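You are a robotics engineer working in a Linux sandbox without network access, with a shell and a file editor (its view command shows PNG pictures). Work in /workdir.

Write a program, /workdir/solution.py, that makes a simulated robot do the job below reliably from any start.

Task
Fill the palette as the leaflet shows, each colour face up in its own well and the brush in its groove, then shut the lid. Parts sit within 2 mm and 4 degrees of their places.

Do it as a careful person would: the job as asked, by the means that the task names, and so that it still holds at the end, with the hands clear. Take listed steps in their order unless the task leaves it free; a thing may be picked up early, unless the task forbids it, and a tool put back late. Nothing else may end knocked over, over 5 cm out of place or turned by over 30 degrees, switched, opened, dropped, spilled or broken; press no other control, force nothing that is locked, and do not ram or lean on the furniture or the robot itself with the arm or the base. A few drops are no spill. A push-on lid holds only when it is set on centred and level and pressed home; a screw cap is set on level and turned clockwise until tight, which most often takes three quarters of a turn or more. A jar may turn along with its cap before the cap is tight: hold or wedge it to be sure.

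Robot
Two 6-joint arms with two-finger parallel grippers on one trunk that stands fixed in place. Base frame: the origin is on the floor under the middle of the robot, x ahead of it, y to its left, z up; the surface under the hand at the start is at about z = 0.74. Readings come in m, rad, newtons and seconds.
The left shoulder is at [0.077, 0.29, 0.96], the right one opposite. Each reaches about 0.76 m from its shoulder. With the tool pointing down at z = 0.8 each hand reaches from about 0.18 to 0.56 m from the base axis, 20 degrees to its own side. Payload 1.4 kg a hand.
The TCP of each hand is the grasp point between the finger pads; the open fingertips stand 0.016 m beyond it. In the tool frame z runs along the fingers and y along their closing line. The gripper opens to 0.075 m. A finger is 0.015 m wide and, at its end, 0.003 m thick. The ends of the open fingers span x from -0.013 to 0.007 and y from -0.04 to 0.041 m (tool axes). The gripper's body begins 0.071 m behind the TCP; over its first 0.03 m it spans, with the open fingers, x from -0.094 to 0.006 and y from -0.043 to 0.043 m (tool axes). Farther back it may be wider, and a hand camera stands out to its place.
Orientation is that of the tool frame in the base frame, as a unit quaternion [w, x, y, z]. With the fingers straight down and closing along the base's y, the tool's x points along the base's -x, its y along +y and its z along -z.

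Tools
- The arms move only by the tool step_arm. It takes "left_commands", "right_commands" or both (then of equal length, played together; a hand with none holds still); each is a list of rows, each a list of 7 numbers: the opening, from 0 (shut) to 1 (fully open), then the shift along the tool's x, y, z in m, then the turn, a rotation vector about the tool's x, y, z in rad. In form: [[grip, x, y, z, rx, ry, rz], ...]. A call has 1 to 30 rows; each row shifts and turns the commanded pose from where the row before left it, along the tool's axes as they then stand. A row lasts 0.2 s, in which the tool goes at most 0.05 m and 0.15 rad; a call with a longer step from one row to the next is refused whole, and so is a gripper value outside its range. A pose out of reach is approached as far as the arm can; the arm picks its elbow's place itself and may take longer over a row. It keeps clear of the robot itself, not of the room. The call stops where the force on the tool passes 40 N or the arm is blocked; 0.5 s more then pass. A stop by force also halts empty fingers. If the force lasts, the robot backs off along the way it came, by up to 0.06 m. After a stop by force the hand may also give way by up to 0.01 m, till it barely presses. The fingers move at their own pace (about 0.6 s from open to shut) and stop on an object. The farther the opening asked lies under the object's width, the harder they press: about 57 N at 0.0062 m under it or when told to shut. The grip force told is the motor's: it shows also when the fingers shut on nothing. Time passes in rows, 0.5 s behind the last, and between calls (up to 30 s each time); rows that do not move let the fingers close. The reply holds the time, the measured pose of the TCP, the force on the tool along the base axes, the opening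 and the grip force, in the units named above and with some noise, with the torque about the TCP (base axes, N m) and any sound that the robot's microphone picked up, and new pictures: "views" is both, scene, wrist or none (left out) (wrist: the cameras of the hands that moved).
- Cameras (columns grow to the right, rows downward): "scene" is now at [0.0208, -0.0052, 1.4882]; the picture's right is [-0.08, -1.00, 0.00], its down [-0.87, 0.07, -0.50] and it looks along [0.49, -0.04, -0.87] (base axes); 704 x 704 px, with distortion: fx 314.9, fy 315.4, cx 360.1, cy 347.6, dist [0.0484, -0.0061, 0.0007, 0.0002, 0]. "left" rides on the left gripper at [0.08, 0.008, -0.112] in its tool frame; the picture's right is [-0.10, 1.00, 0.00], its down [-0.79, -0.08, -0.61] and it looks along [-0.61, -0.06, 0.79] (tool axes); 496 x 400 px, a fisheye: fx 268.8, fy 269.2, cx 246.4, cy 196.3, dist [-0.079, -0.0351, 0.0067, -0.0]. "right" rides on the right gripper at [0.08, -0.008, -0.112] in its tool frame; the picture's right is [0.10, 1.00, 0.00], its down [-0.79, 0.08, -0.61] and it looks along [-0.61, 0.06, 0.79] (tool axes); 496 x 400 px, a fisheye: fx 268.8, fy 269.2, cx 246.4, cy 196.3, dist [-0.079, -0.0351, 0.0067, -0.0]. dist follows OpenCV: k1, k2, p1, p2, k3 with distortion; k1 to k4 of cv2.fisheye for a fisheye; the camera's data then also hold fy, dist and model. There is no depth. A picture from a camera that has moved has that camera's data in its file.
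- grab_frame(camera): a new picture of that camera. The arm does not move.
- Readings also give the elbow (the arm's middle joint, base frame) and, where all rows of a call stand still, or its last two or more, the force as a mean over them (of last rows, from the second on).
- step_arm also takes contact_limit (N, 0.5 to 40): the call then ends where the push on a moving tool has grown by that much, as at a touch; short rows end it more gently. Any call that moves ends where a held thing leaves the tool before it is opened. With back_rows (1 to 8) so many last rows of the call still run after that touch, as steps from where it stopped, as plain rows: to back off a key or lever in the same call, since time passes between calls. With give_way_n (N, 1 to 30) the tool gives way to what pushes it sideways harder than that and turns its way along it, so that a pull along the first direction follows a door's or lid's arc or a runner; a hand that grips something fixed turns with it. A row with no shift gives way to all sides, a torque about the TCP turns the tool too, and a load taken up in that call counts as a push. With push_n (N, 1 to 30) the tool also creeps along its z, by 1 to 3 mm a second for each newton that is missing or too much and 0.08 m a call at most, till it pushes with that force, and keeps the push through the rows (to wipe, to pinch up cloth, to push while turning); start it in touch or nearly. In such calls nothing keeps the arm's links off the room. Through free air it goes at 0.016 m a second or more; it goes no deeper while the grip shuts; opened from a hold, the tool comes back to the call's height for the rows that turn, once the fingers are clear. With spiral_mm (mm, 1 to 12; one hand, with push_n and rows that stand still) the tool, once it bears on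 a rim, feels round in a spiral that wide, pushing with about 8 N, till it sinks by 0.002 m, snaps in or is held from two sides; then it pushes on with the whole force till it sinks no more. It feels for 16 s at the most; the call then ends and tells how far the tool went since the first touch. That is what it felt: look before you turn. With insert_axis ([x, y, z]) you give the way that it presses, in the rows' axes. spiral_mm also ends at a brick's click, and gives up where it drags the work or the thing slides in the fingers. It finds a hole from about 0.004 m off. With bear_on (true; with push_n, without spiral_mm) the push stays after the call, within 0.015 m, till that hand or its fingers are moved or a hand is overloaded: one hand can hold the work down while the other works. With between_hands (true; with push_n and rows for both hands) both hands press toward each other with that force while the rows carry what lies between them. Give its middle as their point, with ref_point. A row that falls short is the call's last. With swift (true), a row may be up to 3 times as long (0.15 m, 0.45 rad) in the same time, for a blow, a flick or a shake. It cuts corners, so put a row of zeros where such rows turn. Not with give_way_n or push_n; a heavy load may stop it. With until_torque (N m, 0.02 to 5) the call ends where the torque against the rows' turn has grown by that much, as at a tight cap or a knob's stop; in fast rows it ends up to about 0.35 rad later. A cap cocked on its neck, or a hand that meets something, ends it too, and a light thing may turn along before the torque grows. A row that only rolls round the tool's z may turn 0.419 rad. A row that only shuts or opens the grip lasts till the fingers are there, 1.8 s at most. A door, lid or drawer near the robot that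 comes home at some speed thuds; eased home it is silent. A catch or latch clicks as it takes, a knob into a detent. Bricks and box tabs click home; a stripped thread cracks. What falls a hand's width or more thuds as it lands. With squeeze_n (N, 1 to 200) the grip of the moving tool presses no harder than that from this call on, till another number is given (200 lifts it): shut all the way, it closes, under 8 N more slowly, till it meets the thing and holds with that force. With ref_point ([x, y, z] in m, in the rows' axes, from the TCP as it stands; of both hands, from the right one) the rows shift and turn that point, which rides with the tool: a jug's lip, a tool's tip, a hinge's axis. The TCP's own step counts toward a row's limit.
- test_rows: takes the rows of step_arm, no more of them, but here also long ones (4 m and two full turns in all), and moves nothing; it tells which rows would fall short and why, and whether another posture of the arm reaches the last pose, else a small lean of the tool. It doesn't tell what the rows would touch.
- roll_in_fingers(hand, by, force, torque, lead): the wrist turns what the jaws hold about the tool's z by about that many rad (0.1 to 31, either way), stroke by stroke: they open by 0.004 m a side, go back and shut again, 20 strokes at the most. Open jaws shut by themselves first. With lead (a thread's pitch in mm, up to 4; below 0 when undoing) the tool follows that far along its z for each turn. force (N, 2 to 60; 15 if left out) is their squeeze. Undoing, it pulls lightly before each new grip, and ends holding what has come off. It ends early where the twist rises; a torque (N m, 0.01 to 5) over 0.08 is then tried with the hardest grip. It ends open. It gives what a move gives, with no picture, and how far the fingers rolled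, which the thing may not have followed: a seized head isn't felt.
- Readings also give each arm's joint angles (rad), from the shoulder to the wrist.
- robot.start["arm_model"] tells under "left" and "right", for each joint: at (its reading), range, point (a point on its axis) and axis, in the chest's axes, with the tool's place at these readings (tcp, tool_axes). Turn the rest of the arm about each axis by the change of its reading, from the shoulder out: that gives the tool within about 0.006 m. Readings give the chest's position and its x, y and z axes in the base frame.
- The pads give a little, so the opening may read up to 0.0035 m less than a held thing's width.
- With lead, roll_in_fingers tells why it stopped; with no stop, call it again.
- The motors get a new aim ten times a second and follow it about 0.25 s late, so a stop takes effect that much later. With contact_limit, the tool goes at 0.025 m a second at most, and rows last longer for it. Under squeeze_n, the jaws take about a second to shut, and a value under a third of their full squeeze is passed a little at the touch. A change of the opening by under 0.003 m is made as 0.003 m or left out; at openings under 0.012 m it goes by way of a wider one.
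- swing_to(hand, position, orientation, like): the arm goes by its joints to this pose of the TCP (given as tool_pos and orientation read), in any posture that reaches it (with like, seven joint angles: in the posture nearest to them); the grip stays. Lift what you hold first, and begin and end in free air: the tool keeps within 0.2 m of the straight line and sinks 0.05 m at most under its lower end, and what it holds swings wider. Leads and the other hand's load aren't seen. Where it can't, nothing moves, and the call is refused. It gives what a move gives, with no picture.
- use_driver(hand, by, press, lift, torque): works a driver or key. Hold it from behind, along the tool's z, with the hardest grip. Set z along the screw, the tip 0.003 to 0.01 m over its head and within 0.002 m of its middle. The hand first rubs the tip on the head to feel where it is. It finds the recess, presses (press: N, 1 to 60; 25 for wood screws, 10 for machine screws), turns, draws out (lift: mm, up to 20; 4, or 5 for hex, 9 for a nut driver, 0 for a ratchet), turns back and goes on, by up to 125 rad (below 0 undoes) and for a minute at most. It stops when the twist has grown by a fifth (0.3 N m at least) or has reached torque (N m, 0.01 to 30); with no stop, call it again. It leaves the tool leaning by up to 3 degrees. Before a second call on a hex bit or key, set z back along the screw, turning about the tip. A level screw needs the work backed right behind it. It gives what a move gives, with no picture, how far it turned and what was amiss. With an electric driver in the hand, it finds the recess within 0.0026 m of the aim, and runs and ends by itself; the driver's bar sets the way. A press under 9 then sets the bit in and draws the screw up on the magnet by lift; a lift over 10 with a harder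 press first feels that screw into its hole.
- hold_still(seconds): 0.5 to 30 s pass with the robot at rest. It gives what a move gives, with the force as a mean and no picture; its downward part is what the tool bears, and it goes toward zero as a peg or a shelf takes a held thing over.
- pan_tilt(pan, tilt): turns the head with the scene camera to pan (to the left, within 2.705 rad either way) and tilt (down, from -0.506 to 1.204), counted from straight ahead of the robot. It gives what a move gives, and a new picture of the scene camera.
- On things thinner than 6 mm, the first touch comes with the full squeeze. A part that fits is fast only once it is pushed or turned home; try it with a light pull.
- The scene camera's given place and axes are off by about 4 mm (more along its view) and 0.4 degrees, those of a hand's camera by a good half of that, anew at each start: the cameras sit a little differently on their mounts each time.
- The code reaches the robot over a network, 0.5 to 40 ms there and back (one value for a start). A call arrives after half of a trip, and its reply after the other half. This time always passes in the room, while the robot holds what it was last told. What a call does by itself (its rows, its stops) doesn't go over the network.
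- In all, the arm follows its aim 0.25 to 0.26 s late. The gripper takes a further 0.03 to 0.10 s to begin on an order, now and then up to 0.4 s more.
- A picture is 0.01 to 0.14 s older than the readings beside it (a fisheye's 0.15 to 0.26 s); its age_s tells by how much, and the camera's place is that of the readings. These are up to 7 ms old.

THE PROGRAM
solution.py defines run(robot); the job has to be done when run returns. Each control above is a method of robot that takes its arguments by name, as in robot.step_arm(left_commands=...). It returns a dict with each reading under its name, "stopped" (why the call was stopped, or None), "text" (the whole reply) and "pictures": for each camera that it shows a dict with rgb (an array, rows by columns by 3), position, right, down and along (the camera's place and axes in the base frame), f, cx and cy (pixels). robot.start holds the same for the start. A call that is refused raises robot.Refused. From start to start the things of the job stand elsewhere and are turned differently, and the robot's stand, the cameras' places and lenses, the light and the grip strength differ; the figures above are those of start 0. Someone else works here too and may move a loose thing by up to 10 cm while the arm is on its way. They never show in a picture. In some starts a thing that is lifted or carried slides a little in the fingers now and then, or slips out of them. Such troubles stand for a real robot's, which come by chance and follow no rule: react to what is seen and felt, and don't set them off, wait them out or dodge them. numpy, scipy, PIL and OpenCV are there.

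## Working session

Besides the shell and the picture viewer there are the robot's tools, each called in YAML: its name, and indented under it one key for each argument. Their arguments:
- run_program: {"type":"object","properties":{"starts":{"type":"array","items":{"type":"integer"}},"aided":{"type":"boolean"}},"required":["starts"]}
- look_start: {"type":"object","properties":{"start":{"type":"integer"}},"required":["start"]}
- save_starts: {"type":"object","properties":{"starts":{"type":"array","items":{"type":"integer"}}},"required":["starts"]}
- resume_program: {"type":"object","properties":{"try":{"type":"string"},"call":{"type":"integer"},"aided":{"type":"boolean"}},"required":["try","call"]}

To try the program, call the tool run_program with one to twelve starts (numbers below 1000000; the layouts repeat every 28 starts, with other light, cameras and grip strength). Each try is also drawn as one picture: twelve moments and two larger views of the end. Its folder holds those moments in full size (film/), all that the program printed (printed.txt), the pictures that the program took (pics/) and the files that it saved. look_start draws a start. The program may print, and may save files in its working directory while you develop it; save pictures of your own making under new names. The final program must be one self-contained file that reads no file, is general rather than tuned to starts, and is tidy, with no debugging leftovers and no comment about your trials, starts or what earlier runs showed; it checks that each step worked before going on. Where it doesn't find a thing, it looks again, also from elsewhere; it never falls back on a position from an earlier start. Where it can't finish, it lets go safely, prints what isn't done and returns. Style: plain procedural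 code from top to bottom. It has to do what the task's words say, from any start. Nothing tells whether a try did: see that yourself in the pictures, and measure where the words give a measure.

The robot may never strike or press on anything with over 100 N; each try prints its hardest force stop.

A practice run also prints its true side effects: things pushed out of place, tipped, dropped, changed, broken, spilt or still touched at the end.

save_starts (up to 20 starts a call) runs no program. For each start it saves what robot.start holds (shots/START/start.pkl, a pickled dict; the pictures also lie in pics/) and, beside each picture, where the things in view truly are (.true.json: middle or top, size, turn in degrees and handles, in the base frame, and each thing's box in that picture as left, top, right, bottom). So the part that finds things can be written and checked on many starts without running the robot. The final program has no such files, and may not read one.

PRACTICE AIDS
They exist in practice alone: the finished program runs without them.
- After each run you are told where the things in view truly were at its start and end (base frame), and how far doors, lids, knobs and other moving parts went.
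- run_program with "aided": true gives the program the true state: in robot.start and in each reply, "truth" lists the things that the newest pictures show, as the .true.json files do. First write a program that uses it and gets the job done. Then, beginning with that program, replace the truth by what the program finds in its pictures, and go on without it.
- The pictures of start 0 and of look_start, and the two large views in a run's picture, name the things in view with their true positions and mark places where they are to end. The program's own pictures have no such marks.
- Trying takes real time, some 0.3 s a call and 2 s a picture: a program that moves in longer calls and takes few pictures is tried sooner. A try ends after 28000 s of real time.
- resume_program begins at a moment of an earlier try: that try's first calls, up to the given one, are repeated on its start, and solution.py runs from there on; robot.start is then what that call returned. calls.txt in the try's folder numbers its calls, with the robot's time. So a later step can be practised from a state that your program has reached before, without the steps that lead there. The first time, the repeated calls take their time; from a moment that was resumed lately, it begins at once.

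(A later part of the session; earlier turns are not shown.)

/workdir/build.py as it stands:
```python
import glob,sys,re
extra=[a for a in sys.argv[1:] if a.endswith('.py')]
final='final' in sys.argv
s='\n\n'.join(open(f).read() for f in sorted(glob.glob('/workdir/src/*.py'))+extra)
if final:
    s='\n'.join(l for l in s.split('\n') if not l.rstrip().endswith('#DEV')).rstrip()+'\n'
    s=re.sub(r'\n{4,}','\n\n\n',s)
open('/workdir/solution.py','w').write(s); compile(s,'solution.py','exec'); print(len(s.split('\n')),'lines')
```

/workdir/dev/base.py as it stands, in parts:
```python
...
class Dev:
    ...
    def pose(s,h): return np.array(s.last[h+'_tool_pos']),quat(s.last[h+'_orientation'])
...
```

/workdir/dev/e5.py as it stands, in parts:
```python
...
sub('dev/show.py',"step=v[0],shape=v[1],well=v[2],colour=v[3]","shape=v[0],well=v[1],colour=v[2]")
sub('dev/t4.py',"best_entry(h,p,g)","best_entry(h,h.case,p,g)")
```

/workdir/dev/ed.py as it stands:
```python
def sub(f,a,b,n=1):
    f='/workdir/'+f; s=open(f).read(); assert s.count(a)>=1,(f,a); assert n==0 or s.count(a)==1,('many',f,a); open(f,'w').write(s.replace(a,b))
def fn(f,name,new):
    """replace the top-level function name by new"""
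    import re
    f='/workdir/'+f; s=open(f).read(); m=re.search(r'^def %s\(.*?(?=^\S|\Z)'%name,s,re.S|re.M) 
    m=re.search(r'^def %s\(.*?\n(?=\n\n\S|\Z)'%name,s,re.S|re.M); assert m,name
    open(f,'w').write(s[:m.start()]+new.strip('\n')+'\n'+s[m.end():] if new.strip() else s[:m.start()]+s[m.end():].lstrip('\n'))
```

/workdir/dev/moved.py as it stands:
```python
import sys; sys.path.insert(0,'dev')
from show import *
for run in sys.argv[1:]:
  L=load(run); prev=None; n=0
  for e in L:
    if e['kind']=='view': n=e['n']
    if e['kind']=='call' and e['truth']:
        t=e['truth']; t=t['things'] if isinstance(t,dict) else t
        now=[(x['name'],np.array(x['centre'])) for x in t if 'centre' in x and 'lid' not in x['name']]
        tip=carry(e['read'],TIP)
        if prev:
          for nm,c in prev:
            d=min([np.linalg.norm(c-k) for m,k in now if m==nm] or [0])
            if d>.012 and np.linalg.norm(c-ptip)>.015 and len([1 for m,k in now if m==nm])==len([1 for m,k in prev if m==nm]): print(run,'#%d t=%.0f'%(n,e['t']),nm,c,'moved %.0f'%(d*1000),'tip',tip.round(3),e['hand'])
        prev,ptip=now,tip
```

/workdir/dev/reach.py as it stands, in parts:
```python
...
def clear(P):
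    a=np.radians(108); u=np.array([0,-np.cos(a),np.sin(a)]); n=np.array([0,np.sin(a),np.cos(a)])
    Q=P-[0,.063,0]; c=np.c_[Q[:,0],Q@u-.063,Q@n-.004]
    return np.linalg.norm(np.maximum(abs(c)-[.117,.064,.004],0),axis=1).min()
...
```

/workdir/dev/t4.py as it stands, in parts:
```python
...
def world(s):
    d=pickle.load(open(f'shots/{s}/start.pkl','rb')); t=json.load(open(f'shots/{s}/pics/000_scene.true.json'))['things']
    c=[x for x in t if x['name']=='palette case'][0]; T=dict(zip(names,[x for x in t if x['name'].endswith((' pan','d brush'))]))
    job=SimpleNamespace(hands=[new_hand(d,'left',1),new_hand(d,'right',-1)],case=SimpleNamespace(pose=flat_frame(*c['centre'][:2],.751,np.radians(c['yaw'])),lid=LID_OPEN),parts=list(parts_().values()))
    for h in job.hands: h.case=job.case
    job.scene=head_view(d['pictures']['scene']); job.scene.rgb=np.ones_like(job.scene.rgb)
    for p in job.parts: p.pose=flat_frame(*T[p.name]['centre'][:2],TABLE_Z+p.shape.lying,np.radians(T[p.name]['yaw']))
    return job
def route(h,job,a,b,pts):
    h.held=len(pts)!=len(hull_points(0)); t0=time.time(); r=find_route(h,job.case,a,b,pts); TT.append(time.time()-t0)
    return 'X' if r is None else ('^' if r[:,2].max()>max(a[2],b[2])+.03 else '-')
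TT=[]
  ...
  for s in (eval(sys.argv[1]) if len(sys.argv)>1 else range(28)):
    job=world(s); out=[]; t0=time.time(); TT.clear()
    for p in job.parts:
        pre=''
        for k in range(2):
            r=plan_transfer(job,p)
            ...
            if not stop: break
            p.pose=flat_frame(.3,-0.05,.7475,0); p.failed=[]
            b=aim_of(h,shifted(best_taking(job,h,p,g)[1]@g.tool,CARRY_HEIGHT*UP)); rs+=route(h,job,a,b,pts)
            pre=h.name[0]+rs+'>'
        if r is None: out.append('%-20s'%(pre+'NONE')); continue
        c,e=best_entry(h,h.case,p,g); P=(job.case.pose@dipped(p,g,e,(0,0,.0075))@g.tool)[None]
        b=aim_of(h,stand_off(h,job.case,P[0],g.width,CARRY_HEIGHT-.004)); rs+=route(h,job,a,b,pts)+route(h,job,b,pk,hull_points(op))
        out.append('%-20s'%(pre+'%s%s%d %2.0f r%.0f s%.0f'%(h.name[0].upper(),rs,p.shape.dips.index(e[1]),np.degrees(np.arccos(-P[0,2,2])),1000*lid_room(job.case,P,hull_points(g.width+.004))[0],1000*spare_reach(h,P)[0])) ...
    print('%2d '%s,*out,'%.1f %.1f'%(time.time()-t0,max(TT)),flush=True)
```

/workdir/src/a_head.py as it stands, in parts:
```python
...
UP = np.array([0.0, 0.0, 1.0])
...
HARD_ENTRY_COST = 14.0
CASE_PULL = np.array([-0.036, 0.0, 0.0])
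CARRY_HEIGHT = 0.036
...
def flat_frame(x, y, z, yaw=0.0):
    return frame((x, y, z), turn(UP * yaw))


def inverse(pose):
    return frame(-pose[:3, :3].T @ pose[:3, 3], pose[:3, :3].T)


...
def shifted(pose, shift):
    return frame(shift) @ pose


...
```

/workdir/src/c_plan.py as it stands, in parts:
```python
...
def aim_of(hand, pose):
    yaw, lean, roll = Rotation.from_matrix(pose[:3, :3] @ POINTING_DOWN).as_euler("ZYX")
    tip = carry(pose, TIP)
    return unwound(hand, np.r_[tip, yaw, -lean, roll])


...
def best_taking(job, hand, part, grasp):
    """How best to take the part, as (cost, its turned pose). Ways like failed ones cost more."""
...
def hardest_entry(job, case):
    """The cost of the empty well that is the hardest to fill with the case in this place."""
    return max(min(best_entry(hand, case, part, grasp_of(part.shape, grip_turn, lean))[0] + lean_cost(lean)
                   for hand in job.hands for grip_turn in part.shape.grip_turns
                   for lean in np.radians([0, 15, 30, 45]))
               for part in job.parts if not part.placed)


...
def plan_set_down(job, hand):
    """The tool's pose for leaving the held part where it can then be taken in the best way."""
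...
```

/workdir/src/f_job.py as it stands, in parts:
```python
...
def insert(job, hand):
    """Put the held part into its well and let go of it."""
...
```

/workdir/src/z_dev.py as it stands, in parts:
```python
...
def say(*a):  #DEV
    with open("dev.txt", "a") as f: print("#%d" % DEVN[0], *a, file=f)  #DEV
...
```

```bash
cd /workdir && python - <<'E'
import sys; sys.path.insert(0,'dev')
from ed import *
sub('dev/t4.py',"; job.scene.rgb=np.ones_like(job.scene.rgb)","")
sub('dev/t4.py',"""            p.pose=flat_frame(.3,-0.05,.7475,0); p.failed=[]
            b=aim_of(h,shifted(best_taking(job,h,p,g)[1]@g.tool,CARRY_HEIGHT*UP)); rs+=route(h,job,a,b,pts)
            pre=h.name[0]+rs+'>'""","""            h.held,h.grasp=p,g; q=plan_set_down(job,h); p.pose=q@inverse(g.tool); p.failed=[]; p.set_downs+=1
            b=aim_of(h,shifted(q,CARRY_HEIGHT*UP)); rs+=route(h,job,a,b,pts)
            pre+=h.name[0]+rs+'(%.2f,%.2f)'%tuple(p.pose[:2,3])""")
sub('dev/t4.py',"for k in range(2):","for k in range(3):")
sub('dev/t4.py',"    job=world(s); out=[]; t0=time.time(); TT.clear()","""    job=world(s); out=[]; t0=time.time(); TT.clear(); c=hardest_entry(job,job.case); out.append('%4.1f'%c)
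    if c>HARD_ENTRY_COST:
        job.case.pose=shifted(job.case.pose,CASE_PULL); c2=hardest_entry(job,job.case); out.append('PULL %.1f'%c2)
        if not c2<.8*c: job.case.pose=shifted(job.case.pose,-CASE_PULL); out.append('no')""")
sub('dev/t4.py',"def route(","def say(*a): pass\ndef route(")
sub('dev/t4.py',"'%-20s'%(pre+'%s%s%d","'%s'%(p.name[:2]+':'+pre+'%s%s%d")
sub('dev/t4.py',"out.append('%-20s'%(pre+'NONE'))","out.append(pre+'NONE')")
E
sed -i 's/^TT=\[\]/TT=[]\nimport show; show.say=say/' dev/t4.py
(python dev/t4.py "range(14)" > /tmp/t4a.txt 2>&1 &  python dev/t4.py "range(14,28)" > /tmp/t4b.txt 2>&1; wait); cat /tmp/t4a.txt /tmp/t4b.txt; rm -f dev.txt
```

```text
    purple               red                  orange               pink                 brown                blue                 teal                 green                yellow               cream                brush               
 0   5.3 pu:L---3 17 r18 s21 re:L---3 17 r20 s35 or:R---1 10 r10 s35 pi:L---1 11 r15 s83 br:l--(0.29,0.08)R---0  8 r40 s48 bl:R---0  8 r40 s41 te:L---0 18 r45 s105 gr:L---0  8 r46 s85 ye:R---0 16 r48 s66 cr:R---0 33 r22 s74 br:R---0  5 r82 s69 7.9 0.5
 1   4.8 pu:R---1 31 r20 s117 re:L---1 31 r20 s36 or:R---1 31 r20 s77 pi:L---0  8 r11 s40 br:L---1 27 r47 s40 bl:R---0 23 r40 s53 te:L---0 13 r42 s58 gr:L---0  8 r39 s45 ye:R---0  9 r36 s37 cr:R---1 12 r10 s68 br:R---0  5 r82 s58 5.3 0.0
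 2   8.1 pu:L-^-3 17 r14 s33 re:L-^-1 14 r9 s33 or:R---3 17 r17 s39 pi:L-^-1 11 r15 s55 br:L-^-3 17 r51 s28 bl:R---1 18 r48 s63 te:L---0 18 r45 s89 gr:L-^-0  8 r46 s77 ye:R---0 35 r48 s55 cr:r--(0.29,0.04)L---0 30 r10 s31 br:R---0 15 r81 s54 11.4 1.3
 3   4.9 pu:L-^-0 18 r7 s87 re:L-^-1 14 r10 s58 or:R---1 27 r10 s53 pi:L-^-1 11 r15 s55 br:L-^-0 23 r47 s67 bl:r--(0.29,0.04)L---0 13 r41 s69 te:L-^-0 23 r45 s102 gr:L-^-0  8 r46 s81 ye:r--(0.30,0.02)L---1 26 r34 s67 cr:r--(0.29,0.02)L---0 21 r10 s34 br:r--(0.30,-0.09)L---0 15 r81 s43 16.5 2.0
 4   5.8 pu:R---1 31 r20 s64 re:l--(0.37,-0.01)R---1 31 r20 s56 or:R---1 31 r20 s45 pi:L---2 31 r18 s45 br:l--(0.37,-0.01)R---2 11 r50 s31 bl:R---1 22 r36 s52 te:L---1 31 r52 s37 gr:L---1 27 r49 s43 ye:R---0 23 r43 s73 cr:R---0 33 r22 s78 br:R---0  0 r83 s28 6.1 0.0
 5   4.6 pu:R---3 17 r20 s43 re:L---1 31 r20 s31 or:R---3 17 r20 s44 pi:l--(0.33,-0.01)R---3 17 r20 s45 br:l--(0.33,-0.01)R---0  8 r46 s98 bl:R-^-0 13 r46 s103 te:l--(0.32,-0.03)R---0 13 r46 s92 gr:L---1 27 r37 s37 ye:R-^-0 23 r43 s69 cr:R-^-2 13 r11 s39 br:R---0  0 r83 s72 11.7 1.0
 6   4.8 pu:L---1 31 r20 s65 re:L---1 10 r10 s83 or:r--(0.33,-0.04)L---1 10 r10 s86 pi:L---0  8 r11 s37 br:L---0  8 r26 s58 bl:R---1 22 r36 s52 te:L---0  8 r46 s82 gr:L---0  8 r46 s88 ye:R---0 23 r43 s92 cr:R---0 33 r22 s97 br:R---0 20 r81 s52 6.0 0.1
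 7   4.8 pu:L---2 31 r20 s56 re:L---0 38 r23 s79 or:R---1 31 r20 s64 pi:L---1 11 r13 s46 br:L---1 22 r48 s43 bl:R---2 11 r50 s44 te:L---1 11 r50 s58 gr:L---0  8 r39 s43 ye:R---1  9 r49 s81 cr:R---0  7 r10 s25 br:R---0  5 r82 s45 4.5 0.0
 8   7.9 pu:L-^-3 17 r18 s34 re:L---3 17 r20 s30 or:r--(0.32,-0.12)L---3 17 r20 s53 pi:L---1 11 r15 s76 br:L-^-1 18 r45 s40 bl:R---1 18 r47 s60 te:L-^-0 13 r46 s93 gr:L-^-0  8 r46 s89 ye:r--(0.30,-0.08)L---0 30 r48 s40 cr:r--(0.30,-0.12)L---0 30 r10 s52 br:R---0 15 r81 s54 11.8 1.2
 9  10.8 pu:R---1 31 r20 s73 re:l--(0.33,0.00)R---3 17 r20 s29 or:R---2 27 r10 s35 pi:l--(0.35,-0.01)R---2 36 r11 s32 br:l--(0.33,0.00)R---0 18 r34 s80 bl:R---2 11 r22 s40 te:l--(0.33,-0.01)R---1 27 r28 s40 gr:R---1 36 r30 s54 ye:R---0 23 r43 s71 cr:R---2 13 r11 s35 br:R---0 15 r81 s52 8.0 0.3
10   8.1 pu:L-^-3 17 r14 s34 re:L-^-3 17 r17 s42 or:R---1 18 r9 s68 pi:L-^-1 11 r15 s54 br:L-^-2 22 r31 s64 bl:R---1 18 r47 s49 te:L-^-0 18 r45 s91 gr:L-^-0  8 r46 s78 ye:r--(0.35,-0.14)L---0 35 r48 s32 cr:r--(0.33,-0.14)L---0 30 r10 s37 br:R---0 15 r81 s47 12.1 1.2
11   inf PULL 9.1 pu:L---1 22 r10 s38 re:L---3 17 r20 s38 or:r--(0.29,0.02)L---3 17 r20 s37 pi:L---1 11 r15 s91 br:L---3 17 r49 s28 bl:r--(0.29,0.02)L---0 23 r40 s90 te:L---0 13 r42 s86 gr:L---0  8 r46 s86 ye:R---0 38 r62 s49 cr:r--(0.29,0.13)L---0 35 r10 s52 br:r--(0.30,0.16)L---0 15 r81 s57 9.1 0.2
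12  16.2 PULL 6.8 pu:L---3 17 r17 s25 re:L-^-1 18 r9 s42 or:R---1 11 r12 s35 pi:L---1 11 r15 s68 br:l-^(0.29,-0.09)R---1 11 r41 s35 bl:R---1 11 r50 s47 te:L---0 18 r45 s89 gr:L---0  8 r39 s80 ye:R---0 33 r61 s42 cr:R---0 38 r23 s32 br:R---0 10 r82 s61 9.8 0.6
13   inf PULL 20.7 pu:l--(0.35,0.02)R---3 17 r14 s43 re:l--(0.35,0.02)R---0 33 r9 s72 or:R---0 43 r9 s72 pi:l--(0.35,0.02)R---2 41 r10 s6 br:l--(0.35,0.02)R---3 17 r51 s36 bl:R---1 27 r30 s54 te:l--(0.32,-0.12)R---1 31 r23 s37 gr:l--(0.35,0.02)R---1 36 r22 s21 ye:R---0 21 r35 s106 cr:R---1  9 r10 s35 br:R---0 30 r79 s38 14.3 0.5
    purple               red                  orange               pink                 brown                blue                 teal                 green                yellow               cream                brush               
14   4.7 pu:L---1 31 r20 s53 re:L---1 31 r20 s68 or:R---1 31 r20 s76 pi:L---1 31 r20 s89 br:L---1 10 r50 s37 bl:R---2 10 r41 s69 te:L---0  8 r46 s38 gr:L---0 13 r46 s46 ye:R---0  9 r36 s68 cr:R---1  9 r10 s87 br:R---0  5 r82 s53 5.8 0.2
15   5.2 pu:R---3 17 r20 s78 re:l--(0.33,-0.04)R---3 17 r20 s67 or:R-^-3 17 r20 s54 pi:l--(0.33,-0.04)R---3 17 r19 s39 br:l--(0.33,-0.04)R---0  8 r46 s95 bl:R-^-0  8 r46 s84 te:l--(0.35,-0.04)R---0 18 r45 s102 gr:l--(0.33,-0.04)R---0 23 r43 s80 ye:R-^-0 12 r36 s116 cr:R-^-1  9 r10 s99 br:R-^-0 30 r79 s152 14.7 1.0
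16   4.8 pu:L-^-1 10 r10 s35 re:L-^-3 17 r20 s34 or:R---3 17 r17 s48 pi:L-^-1 11 r15 s69 br:L-^-0 13 r41 s74 bl:R---1 18 r48 s71 te:L-^-0 13 r46 s96 gr:L-^-0  8 r46 s92 ye:r--(0.29,-0.12)L---0 21 r48 s39 cr:r--(0.29,-0.12)L---0 16 r10 s45 br:R---0 15 r81 s58 18.6 3.3
17   7.6 pu:l--(0.30,-0.03)R---3 17 r20 s33 re:l--(0.30,-0.03)R---0 18 r7 s90 or:R---2 22 r10 s35 pi:l--(0.30,-0.03)R---0 33 r9 s72 br:l--(0.30,-0.03)R---0 13 r46 s85 bl:R-^-3 12 r40 s48 te:l--(0.30,-0.03)R---0 28 r38 s82 gr:l--(0.30,-0.03)R---1 27 r30 s51 ye:R---0  7 r36 s78 cr:R---2 13 r11 s47 br:R---0 30 r79 s106 12.7 0.6
18   7.6 pu:l--(0.35,0.02)R---3 17 r20 s39 re:l--(0.35,0.02)R---3 17 r20 s40 or:R---3 17 r20 s25 pi:L---1 36 r22 s46 br:L---1 22 r38 s38 bl:R---0 18 r29 s77 te:L---1 27 r37 s43 gr:L---1 27 r37 s36 ye:R---0  7 r36 s64 cr:R---1  9 r10 s88 br:R---0 25 r80 s127 8.3 0.3
19   5.1 pu:L---1 31 r20 s75 re:L---1 31 r20 s72 or:r--(0.35,0.07)L---1 31 r20 s65 pi:L---1 31 r20 s56 br:L---1 11 r48 s32 bl:r--(0.29,0.07)L---1 11 r48 s42 te:L---1 22 r36 s61 gr:L---1 22 r36 s51 ye:R---0 23 r43 s71 cr:R---2 13 r11 s35 br:R---0 25 r80 s55 6.5 0.1
20   4.5 pu:L---1 31 r20 s46 re:L---1 31 r20 s73 or:R---3 17 r17 s38 pi:L---1 11 r13 s30 br:L---1 11 r50 s56 bl:R---0  8 r40 s69 te:L---0  8 r46 s68 gr:L---0  8 r46 s74 ye:R---0 23 r43 s133 cr:R---1  9 r10 s93 br:R---0  5 r82 s76 5.0 0.1
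21   9.5 pu:L---1 27 r10 s39 re:L---1 18 r9 s42 or:r--(0.33,-0.03)L---3 17 r20 s50 pi:L---1 11 r15 s74 br:L---1 27 r48 s43 bl:R---1 27 r49 s43 te:L---0 18 r45 s91 gr:L---0  8 r39 s79 ye:r--(0.35,-0.04)L---0 35 r48 s33 cr:r--(0.30,0.13)L---0 35 r10 s38 br:R---0 30 r79 s40 7.9 0.4
22  12.0 pu:L---0 38 r9 s84 re:L-^-1 22 r10 s30 or:R---1 22 r10 s69 pi:L---1 11 r15 s58 br:L-^-2 27 r30 s41 bl:R---1 18 r47 s51 te:L-^-0 23 r47 s83 gr:L---0 13 r41 s81 ye:r--(0.29,0.10)R---2 31 r48 s35 cr:r--(0.32,0.08)L---0 40 r9 s41 br:R---0 15 r81 s47 9.3 0.9
23   5.0 pu:l--(0.29,0.10)R---2 11 r10 s27 re:L---0 38 r23 s60 or:R---1 31 r20 s96 pi:L---1 11 r15 s82 br:l-^(0.29,0.10)R---0 13 r46 s48 bl:R---0 18 r45 s49 te:L---0 13 r28 s72 gr:L---0  8 r46 s81 ye:R---0  7 r49 s69 cr:R---0 33 r22 s104 br:R---0  5 r82 s47 6.5 0.1
24   6.4 pu:L---3 17 r19 s33 re:L---3 17 r20 s45 or:R---1 31 r20 s52 pi:L-^-1 11 r15 s81 br:L-^-0 23 r47 s88 bl:R---1 11 r41 s33 te:L-^-0 13 r46 s99 gr:L-^-0  8 r46 s95 ye:r--(0.29,-0.06)L---0 26 r48 s40 cr:r--(0.29,-0.06)L---0 26 r10 s53 br:R---0 15 r81 s48 11.5 1.6
25   5.2 pu:R---1 31 r20 s33 re:l--(0.35,0.08)R---1 31 r20 s37 or:R---1 31 r20 s38 pi:L---3 17 r18 s32 br:l--(0.29,0.04)R---1 22 r38 s35 bl:R---1 22 r38 s39 te:L---1 22 r48 s60 gr:L---0 23 r34 s54 ye:r--(0.29,0.04)R---0 28 r54 s53 cr:R---0 38 r23 s58 br:R---0 10 r82 s27 6.9 0.1
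26   9.0 pu:R---1 31 r20 s101 re:l--(0.37,-0.01)R---1 31 r20 s79 or:R---1 31 r20 s56 pi:l--(0.37,-0.01)R---1 36 r19 s51 br:l--(0.37,-0.01)R---0 18 r34 s43 bl:R---2 18 r47 s56 te:l--(0.30,-0.08)R---2 22 r48 s46 gr:l--(0.37,-0.01)R---2 27 r49 s35 ye:R---0 23 r43 s117 cr:R---0 33 r22 s124 br:R---0 10 r82 s49 9.1 0.0
27   4.8 pu:L-^-3 17 r20 s38 re:L-^-3 17 r20 s54 or:R---1 11 r11 s44 pi:L-^-1 11 r15 s86 br:L-^-0 18 r45 s97 bl:R---0 13 r34 s52 te:L-^-0 13 r46 s105 gr:L-^-0  8 r46 s90 ye:R---0 28 r54 s42 cr:R---0 38 r23 s48 br:R---0  5 r82 s62 14.4 2.0
```

```bash
cd /workdir; python build.py
```

```text
1699 lines
```

run_program:
  starts: [41,39,53,40]
  aided: true

```text
start 41: the program ran to its end; ended at 640 s after 556 calls; force stops 0; side effects: none; picture: runs/021_start41/film.png
truly, at the start (base frame, m): palette case middle [0.587, -0.06, 0.745], turned 176.0 degrees; round colour pan middle [0.48, 0.247, 0.748], turned -93.0 degrees; round colour pan middle [0.537, -0.34, 0.748], turned -85.0 degrees; round colour pan middle [0.544, 0.176, 0.748], turned -93.0 degrees; round colour pan middle [0.473, 0.112, 0.748], turned -93.0 degrees; round colour pan middle [0.477, 0.18, 0.748], turned -93.0 degrees; round colour pan middle [0.548, 0.244, 0.748], turned -93.0 degrees; round colour pan middle [0.519, -0.265, 0.748], turned -16.0 degrees; round colour pan middle [0.541, 0.109, 0.748], turned -93.0 degrees; oblong powder pan middle [0.478, -0.449, 0.748], turned -85.0 degrees; oblong powder pan middle [0.545, -0.428, 0.748], turned -85.0 degrees; double-ended brush middle [0.465, -0.322, 0.756], turned -85.0 degrees; palette lid middle [0.58, -0.151, 0.81], turned to 108.7 degrees (shut 0.0, open 108.0); pan and brush tray middle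 [0.505, -0.361, 0.748], turned -85.0 degrees; face cloth middle [0.546, 0.416, 0.758], its own corners [[0.644, 0.504, 0.756], [0.455, 0.505, 0.747], [0.446, 0.353, 0.747], [0.644, 0.326, 0.751]], 39% lying open; face cloth tray middle [0.545, 0.415, 0.76], turned -90.0 degrees
truly, at the end (base frame, m): palette case middle [0.58, -0.06, 0.745], turned 176.0 degrees; round colour pan middle [0.48, 0.248, 0.748], turned -93.0 degrees; round colour pan middle [0.629, -0.098, 0.75], turned -83.0 degrees; round colour pan middle [0.588, -0.095, 0.75], turned 5.0 degrees; round colour pan middle [0.549, -0.092, 0.75], turned -137.0 degrees; round colour pan middle [0.477, 0.18, 0.748], turned -93.0 degrees; round colour pan middle [0.548, 0.244, 0.748], turned -93.0 degrees; round colour pan middle [0.519, -0.264, 0.748], turned -16.0 degrees; round colour pan middle [0.542, 0.109, 0.748], turned -93.0 degrees; oblong powder pan middle [0.478, -0.449, 0.748], turned -85.0 degrees; oblong powder pan middle [0.546, -0.428, 0.748], turned -85.0 degrees; double-ended brush middle [0.465, -0.322, 0.756], turned -85.0 degrees; pan and brush tray middle [0.505, -0.361, 0.748], turned -85.0 degrees; face cloth middle [0.546, 0.416, 0.758], its own corners [[0.644, 0.504, 0.756], [0.455, 0.505, 0.747], [0.446, 0.353, 0.747], [0.644, 0.326, 0.751]], 39% lying open; face cloth tray middle [0.545, 0.415, 0.76], turned -90.0 degrees; pressed pan tray middle [0.511, 0.178, 0.745], turned -93.0 degrees
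truly, parts that move: palette lid turns from 0 (shut) to 108 (open) degrees: 108.7 at the start, 108.7 to 110 on the way, 110 at the end
Not done: pink, brown, blue, teal, green, yellow, cream, brush, shutting the lid

start 39: the program ran to its end; ended at 1702 s after 1438 calls; force stops 0; side effects: none; picture: runs/021_start39/film.png
truly, at the start (base frame, m): palette case middle [0.541, 0.064, 0.745], turned -41.0 degrees; round colour pan middle [0.431, 0.414, 0.748], turned -95.0 degrees; round colour pan middle [0.504, -0.187, 0.748], turned -90.0 degrees; round colour pan middle [0.492, 0.34, 0.748], turned -95.0 degrees; round colour pan middle [0.418, 0.279, 0.748], turned -95.0 degrees; round colour pan middle [0.424, 0.347, 0.748], turned -95.0 degrees; round colour pan middle [0.499, 0.408, 0.748], turned -95.0 degrees; round colour pan middle [0.504, -0.12, 0.748], turned -90.0 degrees; round colour pan middle [0.486, 0.272, 0.748], turned -95.0 degrees; oblong powder pan middle [0.435, -0.29, 0.748], turned -90.0 degrees; oblong powder pan middle [0.504, -0.275, 0.748], turned -90.0 degrees; double-ended brush middle [0.434, -0.162, 0.756], turned -90.0 degrees; pressed pan tray middle [0.458, 0.343, 0.745], turned -95.0 degrees; pan and brush tray middle [0.47, -0.205, 0.748], turned -90.0 degrees; palette lid middle [0.601, 0.133, 0.81], turned to 108.7 degrees (shut 0.0, open 108.0); face cloth middle [0.496, 0.566, 0.758], its own corners [[0.594, 0.654, 0.756], [0.405, 0.655, 0.747], [0.396, 0.503, 0.747], [0.594, 0.476, 0.751]], 39% lying open
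truly, at the end (base frame, m): palette case middle [0.534, 0.063, 0.745], turned -41.0 degrees; round colour pan middle [0.49, 0.15, 0.75], turned -179.0 degrees; round colour pan middle [0.519, 0.123, 0.75], turned 177.0 degrees; round colour pan middle [0.549, 0.096, 0.75], turned 61.0 degrees; round colour pan middle [0.58, 0.07, 0.75], turned -124.0 degrees; round colour pan middle [0.463, 0.121, 0.75], turned -159.0 degrees; round colour pan middle [0.493, 0.094, 0.75], turned 162.0 degrees; round colour pan middle [0.523, 0.066, 0.75], turned 117.0 degrees; round colour pan middle [0.553, 0.04, 0.75], turned -168.0 degrees; oblong powder pan middle [0.621, 0.036, 0.752], turned -44.0 degrees; oblong powder pan middle [0.593, 0.005, 0.75], turned -43.0 degrees; double-ended brush middle [0.434, -0.162, 0.756], turned -90.0 degrees; pressed pan tray middle [0.458, 0.343, 0.745], turned -95.0 degrees; face cloth middle [0.496, 0.566, 0.758], its own corners [[0.594, 0.654, 0.756], [0.405, 0.655, 0.747], [0.396, 0.503, 0.747], [0.594, 0.476, 0.751]], 39% lying open; face cloth tray middle [0.495, 0.565, 0.76], turned -90.0 degrees; pan and brush tray middle [0.47, -0.205, 0.748], turned -90.0 degrees
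truly, parts that move: palette lid turns from 0 (shut) to 108 (open) degrees: 108.7 at the start, 108.7 to 110 on the way, 110 at the end
Not done: cream, brush, shutting the lid

start 53: the program ran to its end; ended at 1536 s after 1394 calls; force stops 0; side effects: none; picture: runs/021_start53/film.png
truly, at the start (base frame, m): palette case middle [0.536, -0.03, 0.745], turned -60.0 degrees; round colour pan middle [0.436, 0.298, 0.748], turned -90.0 degrees; round colour pan middle [0.49, -0.297, 0.748], turned -93.0 degrees; round colour pan middle [0.504, 0.23, 0.748], turned -90.0 degrees; round colour pan middle [0.436, 0.162, 0.748], turned -90.0 degrees; round colour pan middle [0.436, 0.23, 0.748], turned -90.0 degrees; round colour pan middle [0.504, 0.298, 0.748], turned -90.0 degrees; round colour pan middle [0.493, -0.23, 0.748], turned -93.0 degrees; round colour pan middle [0.504, 0.162, 0.748], turned -90.0 degrees; oblong powder pan middle [0.416, -0.397, 0.748], turned -93.0 degrees; oblong powder pan middle [0.486, -0.385, 0.748], turned -93.0 degrees; double-ended brush middle [0.421, -0.269, 0.756], turned -93.0 degrees; pan and brush tray middle [0.455, -0.314, 0.748], turned -93.0 degrees; palette lid middle [0.615, 0.016, 0.81], turned to 108.7 degrees (shut 0.0, open 108.0); face cloth middle [0.496, 0.466, 0.758], its own corners [[0.594, 0.554, 0.756], [0.405, 0.555, 0.747], [0.396, 0.403, 0.747], [0.594, 0.376, 0.751]], 39% lying open; face cloth tray middle [0.495, 0.465, 0.76], turned -90.0 degrees
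truly, at the end (base frame, m): palette case middle [0.536, -0.03, 0.745], turned -59.0 degrees; round colour pan middle [0.52, 0.067, 0.75], turned -41.0 degrees; round colour pan middle [0.54, 0.033, 0.75], turned -71.0 degrees; round colour pan middle [0.561, -0.002, 0.75], turned -86.0 degrees; round colour pan middle [0.581, -0.038, 0.75], turned -92.0 degrees; round colour pan middle [0.485, 0.046, 0.75], turned -150.0 degrees; round colour pan middle [0.506, 0.011, 0.75], turned -171.0 degrees; round colour pan middle [0.526, -0.023, 0.75], turned -93.0 degrees; round colour pan middle [0.547, -0.058, 0.75], turned -133.0 degrees; oblong powder pan middle [0.608, -0.083, 0.75], turned -59.0 degrees; oblong powder pan middle [0.574, -0.103, 0.75], turned -59.0 degrees; double-ended brush middle [0.5, -0.052, 0.751], turned 121.0 degrees; face cloth middle [0.496, 0.466, 0.758], its own corners [[0.594, 0.554, 0.756], [0.405, 0.555, 0.747], [0.396, 0.403, 0.747], [0.594, 0.376, 0.751]], 39% lying open; face cloth tray middle [0.495, 0.465, 0.76], turned -90.0 degrees; pan and brush tray middle [0.456, -0.314, 0.748], turned -93.0 degrees; pressed pan tray middle [0.47, 0.23, 0.745], turned -90.0 degrees
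truly, parts that move: palette lid turns from 0 (shut) to 108 (open) degrees: 108.7 at the start, -0 to 110 on the way, -0 at the end

start 40: the program ran to its end; ended at 1448 s after 1231 calls; force stops 0; side effects: none; picture: runs/021_start40/film.png
truly, at the start (base frame, m): palette case middle [0.511, -0.012, 0.745], turned -23.0 degrees; round colour pan middle [0.431, 0.279, 0.748], turned -92.0 degrees; round colour pan middle [0.504, -0.287, 0.748], turned -90.0 degrees; round colour pan middle [0.497, 0.209, 0.748], turned -92.0 degrees; round colour pan middle [0.428, 0.143, 0.748], turned -92.0 degrees; round colour pan middle [0.429, 0.211, 0.748], turned -92.0 degrees; round colour pan middle [0.499, 0.277, 0.748], turned -92.0 degrees; round colour pan middle [0.488, -0.237, 0.748], turned 117.0 degrees; round colour pan middle [0.496, 0.142, 0.748], turned -92.0 degrees; oblong powder pan middle [0.435, -0.39, 0.748], turned -90.0 degrees; oblong powder pan middle [0.504, -0.375, 0.748], turned -90.0 degrees; double-ended brush middle [0.434, -0.262, 0.756], turned -90.0 degrees; pressed pan tray middle [0.463, 0.21, 0.745], turned -92.0 degrees; palette lid middle [0.547, 0.071, 0.81], turned to 108.7 degrees (shut 0.0, open 108.0); pan and brush tray middle [0.47, -0.305, 0.748], turned -90.0 degrees; face cloth middle [0.496, 0.466, 0.758], its own corners [[0.594, 0.554, 0.756], [0.405, 0.555, 0.747], [0.396, 0.403, 0.747], [0.594, 0.376, 0.751]], 39% lying open
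truly, at the end (base frame, m): palette case middle [0.506, -0.013, 0.745], turned -24.0 degrees; round colour pan middle [0.437, 0.055, 0.75], turned -167.0 degrees; round colour pan middle [0.473, 0.04, 0.75], turned -14.0 degrees; round colour pan middle [0.51, 0.023, 0.75], turned -116.0 degrees; round colour pan middle [0.547, 0.007, 0.75], turned 94.0 degrees; round colour pan middle [0.421, 0.02, 0.75], turned -176.0 degrees; round colour pan middle [0.457, 0.003, 0.75], turned -66.0 degrees; round colour pan middle [0.493, -0.013, 0.75], turned 102.0 degrees; round colour pan middle [0.531, -0.029, 0.75], turned 84.0 degrees; oblong powder pan middle [0.596, -0.015, 0.75], turned -25.0 degrees; oblong powder pan middle [0.58, -0.051, 0.75], turned -24.0 degrees; double-ended brush middle [0.488, -0.052, 0.751], turned 156.0 degrees; face cloth middle [0.496, 0.466, 0.758], its own corners [[0.594, 0.554, 0.756], [0.405, 0.555, 0.747], [0.396, 0.403, 0.747], [0.594, 0.376, 0.751]], 39% lying open; face cloth tray middle [0.495, 0.465, 0.76], turned -90.0 degrees; pan and brush tray middle [0.469, -0.305, 0.748], turned -90.0 degrees; pressed pan tray middle [0.463, 0.21, 0.745], turned -92.0 degrees
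truly, parts that move: palette lid turns from 0 (shut) to 108 (open) degrees: 108.7 at the start, -0 to 110 on the way, -0 at the end
```

```bash
cd /workdir; head -30 runs/021_start41/dev.txt | cut -c1-220; echo ...; grep -n "==\|PULL\|case at\|no plan\|infeas\|NO ROUTE" runs/021_start41/dev.txt | cut -c1-200
```

```text
#1 case at [ 0.578 -0.059] 176.0
#2 mount left [0.08 0.85 -3.90 | -0.0 0.0 0.0] 0.86
#3 mount left [0.16 0.92 -4.30 | -0.0 0.0 0.0] 0.95
#4 mount left [0.13 0.97 -4.24 | -0.0 0.0 0.0] 0.98
#5 mount right [-0.32 -1.31 1.05 | 0.0 0.0 -0.0] 0.93
#6 mount right [-0.29 -1.54 1.11 | 0.0 0.0 -0.0] 0.94
#7 mount right [-0.34 -1.47 1.11 | 0.0 0.0 -0.0] 0.97
#7 PULL right 0.8370265331719828 [83.84 -3.94 16.93 | 176.5 5.9 -31.1]
#8 spot case 0.65
#10 SETTLE STOP None [-0.022 -0.001 -0.004]
#11 head case 0.62
#11 case at [ 0.574 -0.058] 177.0
#12 head purple 0.94 [0.466 0.114]
#12 == purple right turn 0.0 lean 30  [7.8 0.  5.5]
#13 spot purple 0.96
#13 skew [4.15 -5.72 -1.91 | 1.2 1.7 0.0] aim [0.47 0.11 0.79 0.52 0.52 0.  ]
#15 touch [-2.52 -0.46 1.44 | 0.4 0.4 0.0] F 2.1 cmd [ 1.2  0.  -8.8]
#16 round [ 1.8 -0.2  2.9] [5, 10]
#17 round [-1.1 -1.  -1.1] [10, 8]
#18 round [ 0.5 -0.5  0.9] [8, 3]
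#19 shut 0.0303 [-0.44 0.51 -0.19 | -0.1 0.3 -0.2] range 5.4
#20 case skew [-6.96 2.81 -4.46 | -1.0 -1.7 -1.4] 0.94 aim [ 0.54 -0.07  0.79 -0.13  0.52 -0.2 ] cost 6.3
#22 hover (0, -0.0028) [-0.05 -3.44 5.61 | -9.0 -2.2 -0.3] tip 6.5 range 7.2 share 0.98 room 11 F 0.4 [3, 3, 3]
#22       (-0.3 -2.6 0.9|1 0 2) (0.8 -1.7 0.7|-0 2 2) (-0.0 -0.3 0.7|0 2 1) (-0.3 0.5 0.9|1 4 0) (-0.4 1.5 0.7|1 5 -0) (-0.5 1.9 0.9|1 7 -1) (-0.7 2.1 0.8|2 9 -1) P(0.2 0.7 0.8|1 5 -4) L(0.8 0.1 -0.4|1 5 -6)
#23 down [0.89 -0.93 -0.18 | -0.8 -3.7 -0.3] tip 2.8 range 7.7 share 0.98 room 10 F 4.1 TRUTH [-1.  0.  3.] tilt 3
#24 case skew [-7.20 0.63 -4.25 | -1.2 -1.7 -1.0] 0.92 aim [ 0.55 -0.08  0.78 -0.42  0.66 -0.02] cost 6.3
#26 hover (0.0035, 0) [3.27 0.05 7.51 | 1.1 -13.3 0.3] tip 10.9 range 4.9 share 0.99 room 13 F -1.0 [2, 3, 7]
#26       (1.5 -1.9 0.2|0 0 -4) (0.6 -0.6 -0.1|-1 0 -3) (-0.6 0.7 0.5|-2 -1 -4) (-1.2 0.7 -0.1|-4 -1 -3) (-3.4 0.7 -1.6|-4 -1 -1) (-4.3 1.0 -0.5|-5 -2 -2) (-5.5 0.8 0.6|-6 -2 -3) P(-4.7 0.4 0.4|-4 -2 -5) L(-6.2 0.3 1.3|-
#27 down [-4.39 1.14 0.70 | 0.3 -1.2 0.2] tip 4.2 range 8.5 share 0.98 room 12 F 0.9 TRUTH [ 4. -4.  4.] tilt 1
#28 case skew [-5.21 0.53 -3.94 | -0.8 -1.9 -1.2] 0.99 aim [ 0.55 -0.08  0.78  0.01  0.43 -0.19] cost 6.5
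...
1:#1 case at [ 0.578 -0.059] 176.0
8:#7 PULL right 0.8370265331719828 [83.84 -3.94 16.93 | 176.5 5.9 -31.1]
12:#11 case at [ 0.574 -0.058] 177.0
14:#12 == purple right turn 0.0 lean 30  [7.8 0.  5.5]
36:#33 == red left turn 0.0 lean 0 stop [18.2  0.   7.1]
45:#40 == red right turn 0.0 lean 30  [8.7 0.  7.1]
67:#60 == red right turn 0.0 lean 30  [9.5 0.  7.6]
79:#71 == orange right turn 0.0 lean 35  [13.5  0.  11. ]
86:#77 entry infeasible
90:#79 == orange right turn 0.0 lean 35  [13.7  0.  11.2]
100:#88 entry infeasible
104:#90 == orange right turn 0.0 lean 35  [14.   0.  11.2]
116:#101 no plan
118:#102 no plan
120:#103 no plan
122:#104 no plan
124:#105 no plan
126:#106 no plan
128:#107 no plan
130:#108 no plan
132:#109 no plan
```

```bash
cd /workdir && python dev/moved.py 021; grep -n "PULL\|case at" runs/021_start39/dev.txt runs/021_start40/dev.txt| cut -c1-200; awk '/== cream/{f=1} f' runs/021_start39/dev.txt | cut -c1-260 | head -150
```

```text
021 #21 t=117 round colour pan [ 0.591 -0.031  0.776] moved 35 tip [ 0.555 -0.04   0.776] right
runs/021_start39/dev.txt:1:#1 case at [0.552 0.06 ] -42.0
runs/021_start39/dev.txt:8:#7 PULL left 0.6561260990312122 [-11.84 -4.03 16.93 | -2.6 160.0 0.5]
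runs/021_start39/dev.txt:11:#11 case at [0.546 0.06 ] -42.0
runs/021_start40/dev.txt:1:#1 case at [ 0.511 -0.013] -23.0
runs/021_start40/dev.txt:10:#9 PULL right 0.6122741718462426 [-11.77 -4.33 16.93 | -32.3 157.0 5.7]
runs/021_start40/dev.txt:13:#13 case at [ 0.506 -0.013] -24.0
runs/021_start40/dev.txt:269:#225 case at [ 0.498 -0.013] -24.0
runs/021_start40/dev.txt:286:#240 case at [ 0.509 -0.013] -24.0
#235 == cream right turn 0.0 lean 0 stop [ inf  0.3 10.7]
#236 spot cream 0.49
#236 skew [-5.79 -1.36 8.63 | 1.5 3.6 -1.0] aim [ 0.44 -0.29  0.79 -1.57 -0.    0.  ]
#238 touch [2.66 -0.42 -4.79 | -1.4 -0.8 0.1] F 3.2 cmd [-0.4 -0.  -6. ]
#239 round [-0.3  0.2  0.1] [4, 9]
#240 shut 0.029 [-0.18 0.31 -0.18 | 0.5 -0.4 -0.1] range -3.5
#240 spot cost 3.7 0.0 2.5 left
#240 set down at [ 0.35 -0.01  0.74  0.   -0.01 -0.01]
#242 head cream 0.76 [ 0.361 -0.021]
#242 == cream left turn 0.0 lean 35  [13.3  0.1 10.7]
#243 spot cream 0.96
#243 skew [-7.67 2.88 0.88 | 1.1 1.8 -0.7] aim [ 0.36 -0.02  0.79 -0.    0.61  0.  ]
#245 touch [1.95 -1.40 -2.24 | 0.4 -1.5 -0.0] F 3.4 cmd [-2.2  1.1 -8.1]
#246 FIT cream 0 [0.7  0.58 0.7 ]
#246 round [-0.4 -0.7  0.5] [5, 10]
#247 shut 0.0288 [-0.08 -0.10 0.01 | -0.1 -0.6 0.8] range -5.3
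#247 entry infeasible
#247 spot cost 5.8 2.3 2.5 left
#247 set down at [ 0.35  0.15  0.74 -0.02  0.6   0.  ]
#249 head cream 1.01 [0.356 0.143]
#249 == cream left turn 0.0 lean 35  [13.6  0.5 10.7]
#250 spot cream 0.96
#250 skew [-6.98 5.03 -2.86 | 1.7 0.3 -0.2] aim [0.36 0.14 0.79 0.   0.61 0.  ]
#252 touch [6.94 -1.23 -3.48 | -0.2 0.4 0.8] F 9.0 cmd [-1.2  0.6 -5. ]
#253 round [-0.  -0.8 -0.7] [4, 5]
#254 shut 0.0288 [0.09 0.07 0.69 | -0.8 -0.3 -0.4] range -7.2
#255 FIT cream 0 [0.7  0.79 0.69]
#255 case skew [-8.97 -2.61 1.35 | 0.6 1.6 -0.3] 0.93 aim [ 0.61  0.02  0.79 -0.85  0.66  0.19] cost 10.4
#256 FIT cream 0 [0.68 0.74 0.67]
#257 FIT cream 2 [0.48 0.51 0.62]
#257 hover (0.0019, 0.0019) [2.38 3.40 5.35 | 5.2 -3.5 1.0] tip 5.5 range -5.1 share 0.86 room 10 F -0.4 [5, 4, 6]
#257       (3.3 2.7 4.2|1 -2 -2) (3.4 3.2 3.7|1 -2 -3) (2.4 2.3 1.3|0 -2 -1) (2.2 2.2 0.9|1 -2 -2) (1.8 1.8 0.0|-1 -3 -2) (0.7 0.8 -0.5|-1 -4 -1) (-0.4 -1.1 -0.6|-1 -4 -1) (-0.5 -1.2 -0.1|-3 -5 -1) (-1.2 -1.7 1.6|-4 -6 -3) (-1.3 -3.5 3.1|-5 -5 -5) P(-2.2 -0.8 
#258 FIT cream 2 [0.56 0.67 0.72]
#258 down [-3.20 -4.87 1.53 | 2.9 2.4 -0.4] tip 3.4 range -15.9 share 0.78 room 12 F 0.2 TRUTH [-2. -4.  6.] tilt 3
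#258 entry infeasible
#258 spot cost 6.6 2.9 2.5 left
#258 set down at [ 0.35 -0.01  0.74  0.02  0.64 -0.  ]
#260 head cream 0.74 [ 0.355 -0.012]
#260 == cream left turn 0.0 lean 35  [13.7  0.1 11.1]
#261 spot cream 0.97
#261 skew [-6.09 2.84 -0.16 | 1.3 1.6 -0.4] aim [ 0.36 -0.01  0.79  0.    0.61  0.  ]
#263 touch [3.42 -0.63 -2.88 | 0.3 -1.7 0.0] F 5.1 cmd [-0.4  1.1 -7.2]
#264 FIT cream 0 [0.7  0.64 0.69]
#264 round [-0.3  0.2  0.5] [5, 10]
#265 shut 0.0288 [-0.09 0.03 -0.31 | -1.0 -1.2 0.5] range -4.0
#266 FIT cream 2 [0.46 0.53 0.59]
#266 case skew [-9.73 -2.97 1.63 | 0.5 1.5 -0.3] 0.91 aim [ 0.61  0.02  0.79 -0.87  0.64  0.2 ] cost 11.3
#267 FIT cream 1 [0.27 0.72 0.52]
#268 FIT cream 1 [0.45 0.77 0.47]
#268 hover (0.0019, 0.0019) [2.14 3.01 5.43 | 6.7 -3.9 1.0] tip 7.2 range -4.3 share 0.82 room 9 F -0.6 [10, 3, 9]
#268       (1.9 2.2 -0.4|3 0 8) (1.2 -0.1 -0.1|2 1 8) (0.3 1.4 1.7|1 -2 6) (0.3 0.6 0.7|2 -1 6) (0.6 -0.4 1.2|-0 -2 5) (0.4 -0.4 1.2|-2 -3 4) (-0.4 -1.2 3.1|-3 -4 1) (-0.7 -0.7 2.0|-3 -4 -0) (-0.6 -1.2 2.0|-3 -3 -2) (-0.4 -0.6 1.1|-3 -4 -2) (0.3 -0.9 2.1|-5 -5
#269 FIT cream 2 [0.61 0.65 0.75]
#269 down [-0.96 -3.40 -0.84 | 1.2 4.4 -3.1] tip 2.6 range -23.7 share 0.84 room 2 F 1.2 TRUTH [-1. -2.  4.] tilt 1
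#269 entry infeasible
#269 spot cost 7.1 3.6 2.5 left
#269 set down at [ 0.35  0.15  0.74  0.01  0.67 -0.03]
#271 head cream 1.01 [0.361 0.144]
#271 == cream left turn 0.0 lean 35  [14.   0.4 11.2]
#272 spot cream 0.97
#272 skew [-8.88 5.33 -2.39 | 1.4 0.4 -0.6] aim [ 0.36  0.14  0.79 -0.    0.61  0.  ]
#274 touch [5.98 -0.92 -3.68 | 1.0 -0.0 0.7] F 10.5 cmd [-0.3  0.  -7.4]
#275 round [-0.2 -0.7 -0.4] [5, 10]
#276 shut 0.0288 [-0.13 0.24 0.39 | -1.5 -0.2 -0.0] range -7.2
#277 case skew [-9.36 -2.68 1.30 | 0.6 1.7 -0.4] 0.93 aim [ 0.61  0.02  0.79 -0.88  0.66  0.23] cost 10.6
#278 FIT cream 1 [0.53 0.72 0.52]
#279 FIT cream 1 [0.38 0.77 0.3 ]
#279 hover (0.0019, 0.0019) [3.27 3.22 6.07 | 7.0 -4.2 -0.8] tip 6.7 range -4.5 share 0.83 room 11 F -0.2 [10, 4, 2]
#279       (2.7 3.0 2.7|-1 -1 -2) (1.9 2.4 0.2|-0 -0 -1) (1.8 1.7 -0.5|-2 -1 -0) (1.0 -0.7 -1.2|-2 -0 0) (-0.2 -0.0 -0.7|-3 -2 -0) (-0.8 -1.2 -0.6|-4 -2 -0) (-1.2 -2.0 -0.5|-5 -3 -0) (-1.2 -2.9 1.5|-7 -3 -2) P(-1.8 -1.7 2.4|-4 -2 -7) L(-2.8 -2.1 -1.6|-3 -1 -6)
#280 FIT cream 0 [0.56 0.61 0.66]
#280 down [-2.01 -2.41 -0.57 | 0.1 0.6 -2.6] tip 2.2 range -4.5 share 0.82 room 8 F 1.2 TRUTH [-1. -3.  4.] tilt 1
#281 FIT cream 0 [0.57 0.66 0.64]
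#281 case skew [-8.48 -4.76 2.07 | 0.8 1.5 -0.6] 0.85 aim [ 0.61  0.02  0.79 -0.84  0.66  0.22] cost 11.0
#282 FIT cream 0 [0.58 0.63 0.61]
#283 FIT cream 1 [0.52 0.71 0.52]
#283 hover (0.0019, 0.0019) [3.34 2.64 7.19 | 7.2 -4.6 1.0] tip 7.1 range -4.0 share 0.85 room 12 F 0.3 [2, 6, 3]
#283       (3.1 3.3 2.5|-0 -1 0) (2.8 3.4 0.4|0 -1 0) (3.5 2.6 0.7|-2 -2 -0) (3.2 2.0 -0.1|-3 -3 0) (3.7 0.7 0.8|-6 -3 -1) (2.3 1.3 0.0|-6 -4 -0) (-0.0 0.5 1.0|-6 -5 -1) (-0.4 -1.0 0.5|-7 -5 -2) (-0.4 -1.4 0.6|-8 -6 -2) P(-1.1 1.6 -0.6|-3 -4 -4) L(0.4 1.7 -1.0
#284 FIT cream 0 [0.69 0.53 0.71]
#284 down [0.53 1.10 -1.45 | 0.0 0.7 -3.6] tip 1.4 range -3.3 share 0.80 room 3 F 1.2 TRUTH [1. 1. 4.] tilt 1
#285 seated? cream 0.91 [-8.32 0.06 7.33 | 10.9 0.7 -1.5] pinned [3.52 0.89] TRUTH [0. 1. 1.] tilt 10
#286 head case 0.72
#286 head case 0.66
#286 head cream 0.72 [0.632 0.031]
#286 == cream right turn 1.6 lean 45 stop [ inf 12.8 11.8]
#287 spot case 0.53
#287 seated? cream 0.61 [0.72 -1.90 1.94 | 0.1 3.0 1.7] pinned [0.32 1.67] TRUTH [0. 1. 1.] tilt 10
#287 spot cream 0.44
#287 FIT cream 2 [0.43 0.33 0.9 ]
#287 skew [-16.38 -5.00 13.48 | 11.7 2.1 1.3] aim [0.63 0.03 0.79 0.79 0.79 0.  ]
#287 pick infeasible
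#288 head case 0.72
#288 head cream 0.71 [0.632 0.031]
#288 == cream right turn 1.6 lean 45 stop [ inf 14.4 11.8]
#289 spot case 0.52
#289 seated? cream 0.81 [0.25 1.11 2.49 | 10.2 0.2 -2.7] pinned [-0.26  5.67] TRUTH [0. 1. 1.] tilt 10
#289 spot cream 0.43
#289 FIT cream 2 [0.47 0.45 0.86]
#289 skew [-16.57 -4.62 13.81 | 11.7 2.3 1.7] aim [0.63 0.03 0.79 0.79 0.79 0.  ]
#289 pick infeasible
#290 head case 0.72
#290 head cream 0.71 [0.632 0.031]
#290 == cream right turn 1.6 lean 45 stop [ inf 15.8 11.8]
#291 spot case 0.52
#291 seated? cream 0.82 [0.18 1.38 2.34 | 10.1 -0.0 -3.0] pinned [-0.31  5.7 ] TRUTH [0. 1. 1.] tilt 10
#291 spot cream 0.43
#291 FIT cream 2 [0.4  0.5  0.78]
#291 skew [-16.87 -4.21 13.28 | 12.0 2.0 1.1] aim [0.63 0.03 0.79 0.79 0.79 0.  ]
#291 pick infeasible
#292 head case 0.72
#292 head cream 0.71 [0.632 0.031]
#292 == cream right turn 1.6 lean 45 stop [ inf 17.3 11.8]
#293 spot case 0.48
#293 seated? cream 0.79 [0.83 -0.45 3.37 | 9.6 0.8 -2.6] pinned [0.09 5.58] TRUTH [0. 1. 1.] tilt 10
#293 spot cream 0.42
#293 FIT cream 2 [0.41 0.5  0.8 ]
#293 skew [-16.60 -2.74 14.68 | 12.3 2.4 1.2] aim [0.63 0.03 0.79 0.79 0.79 0.  ]
#293 pick infeasible
#294 head case 0.72
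```

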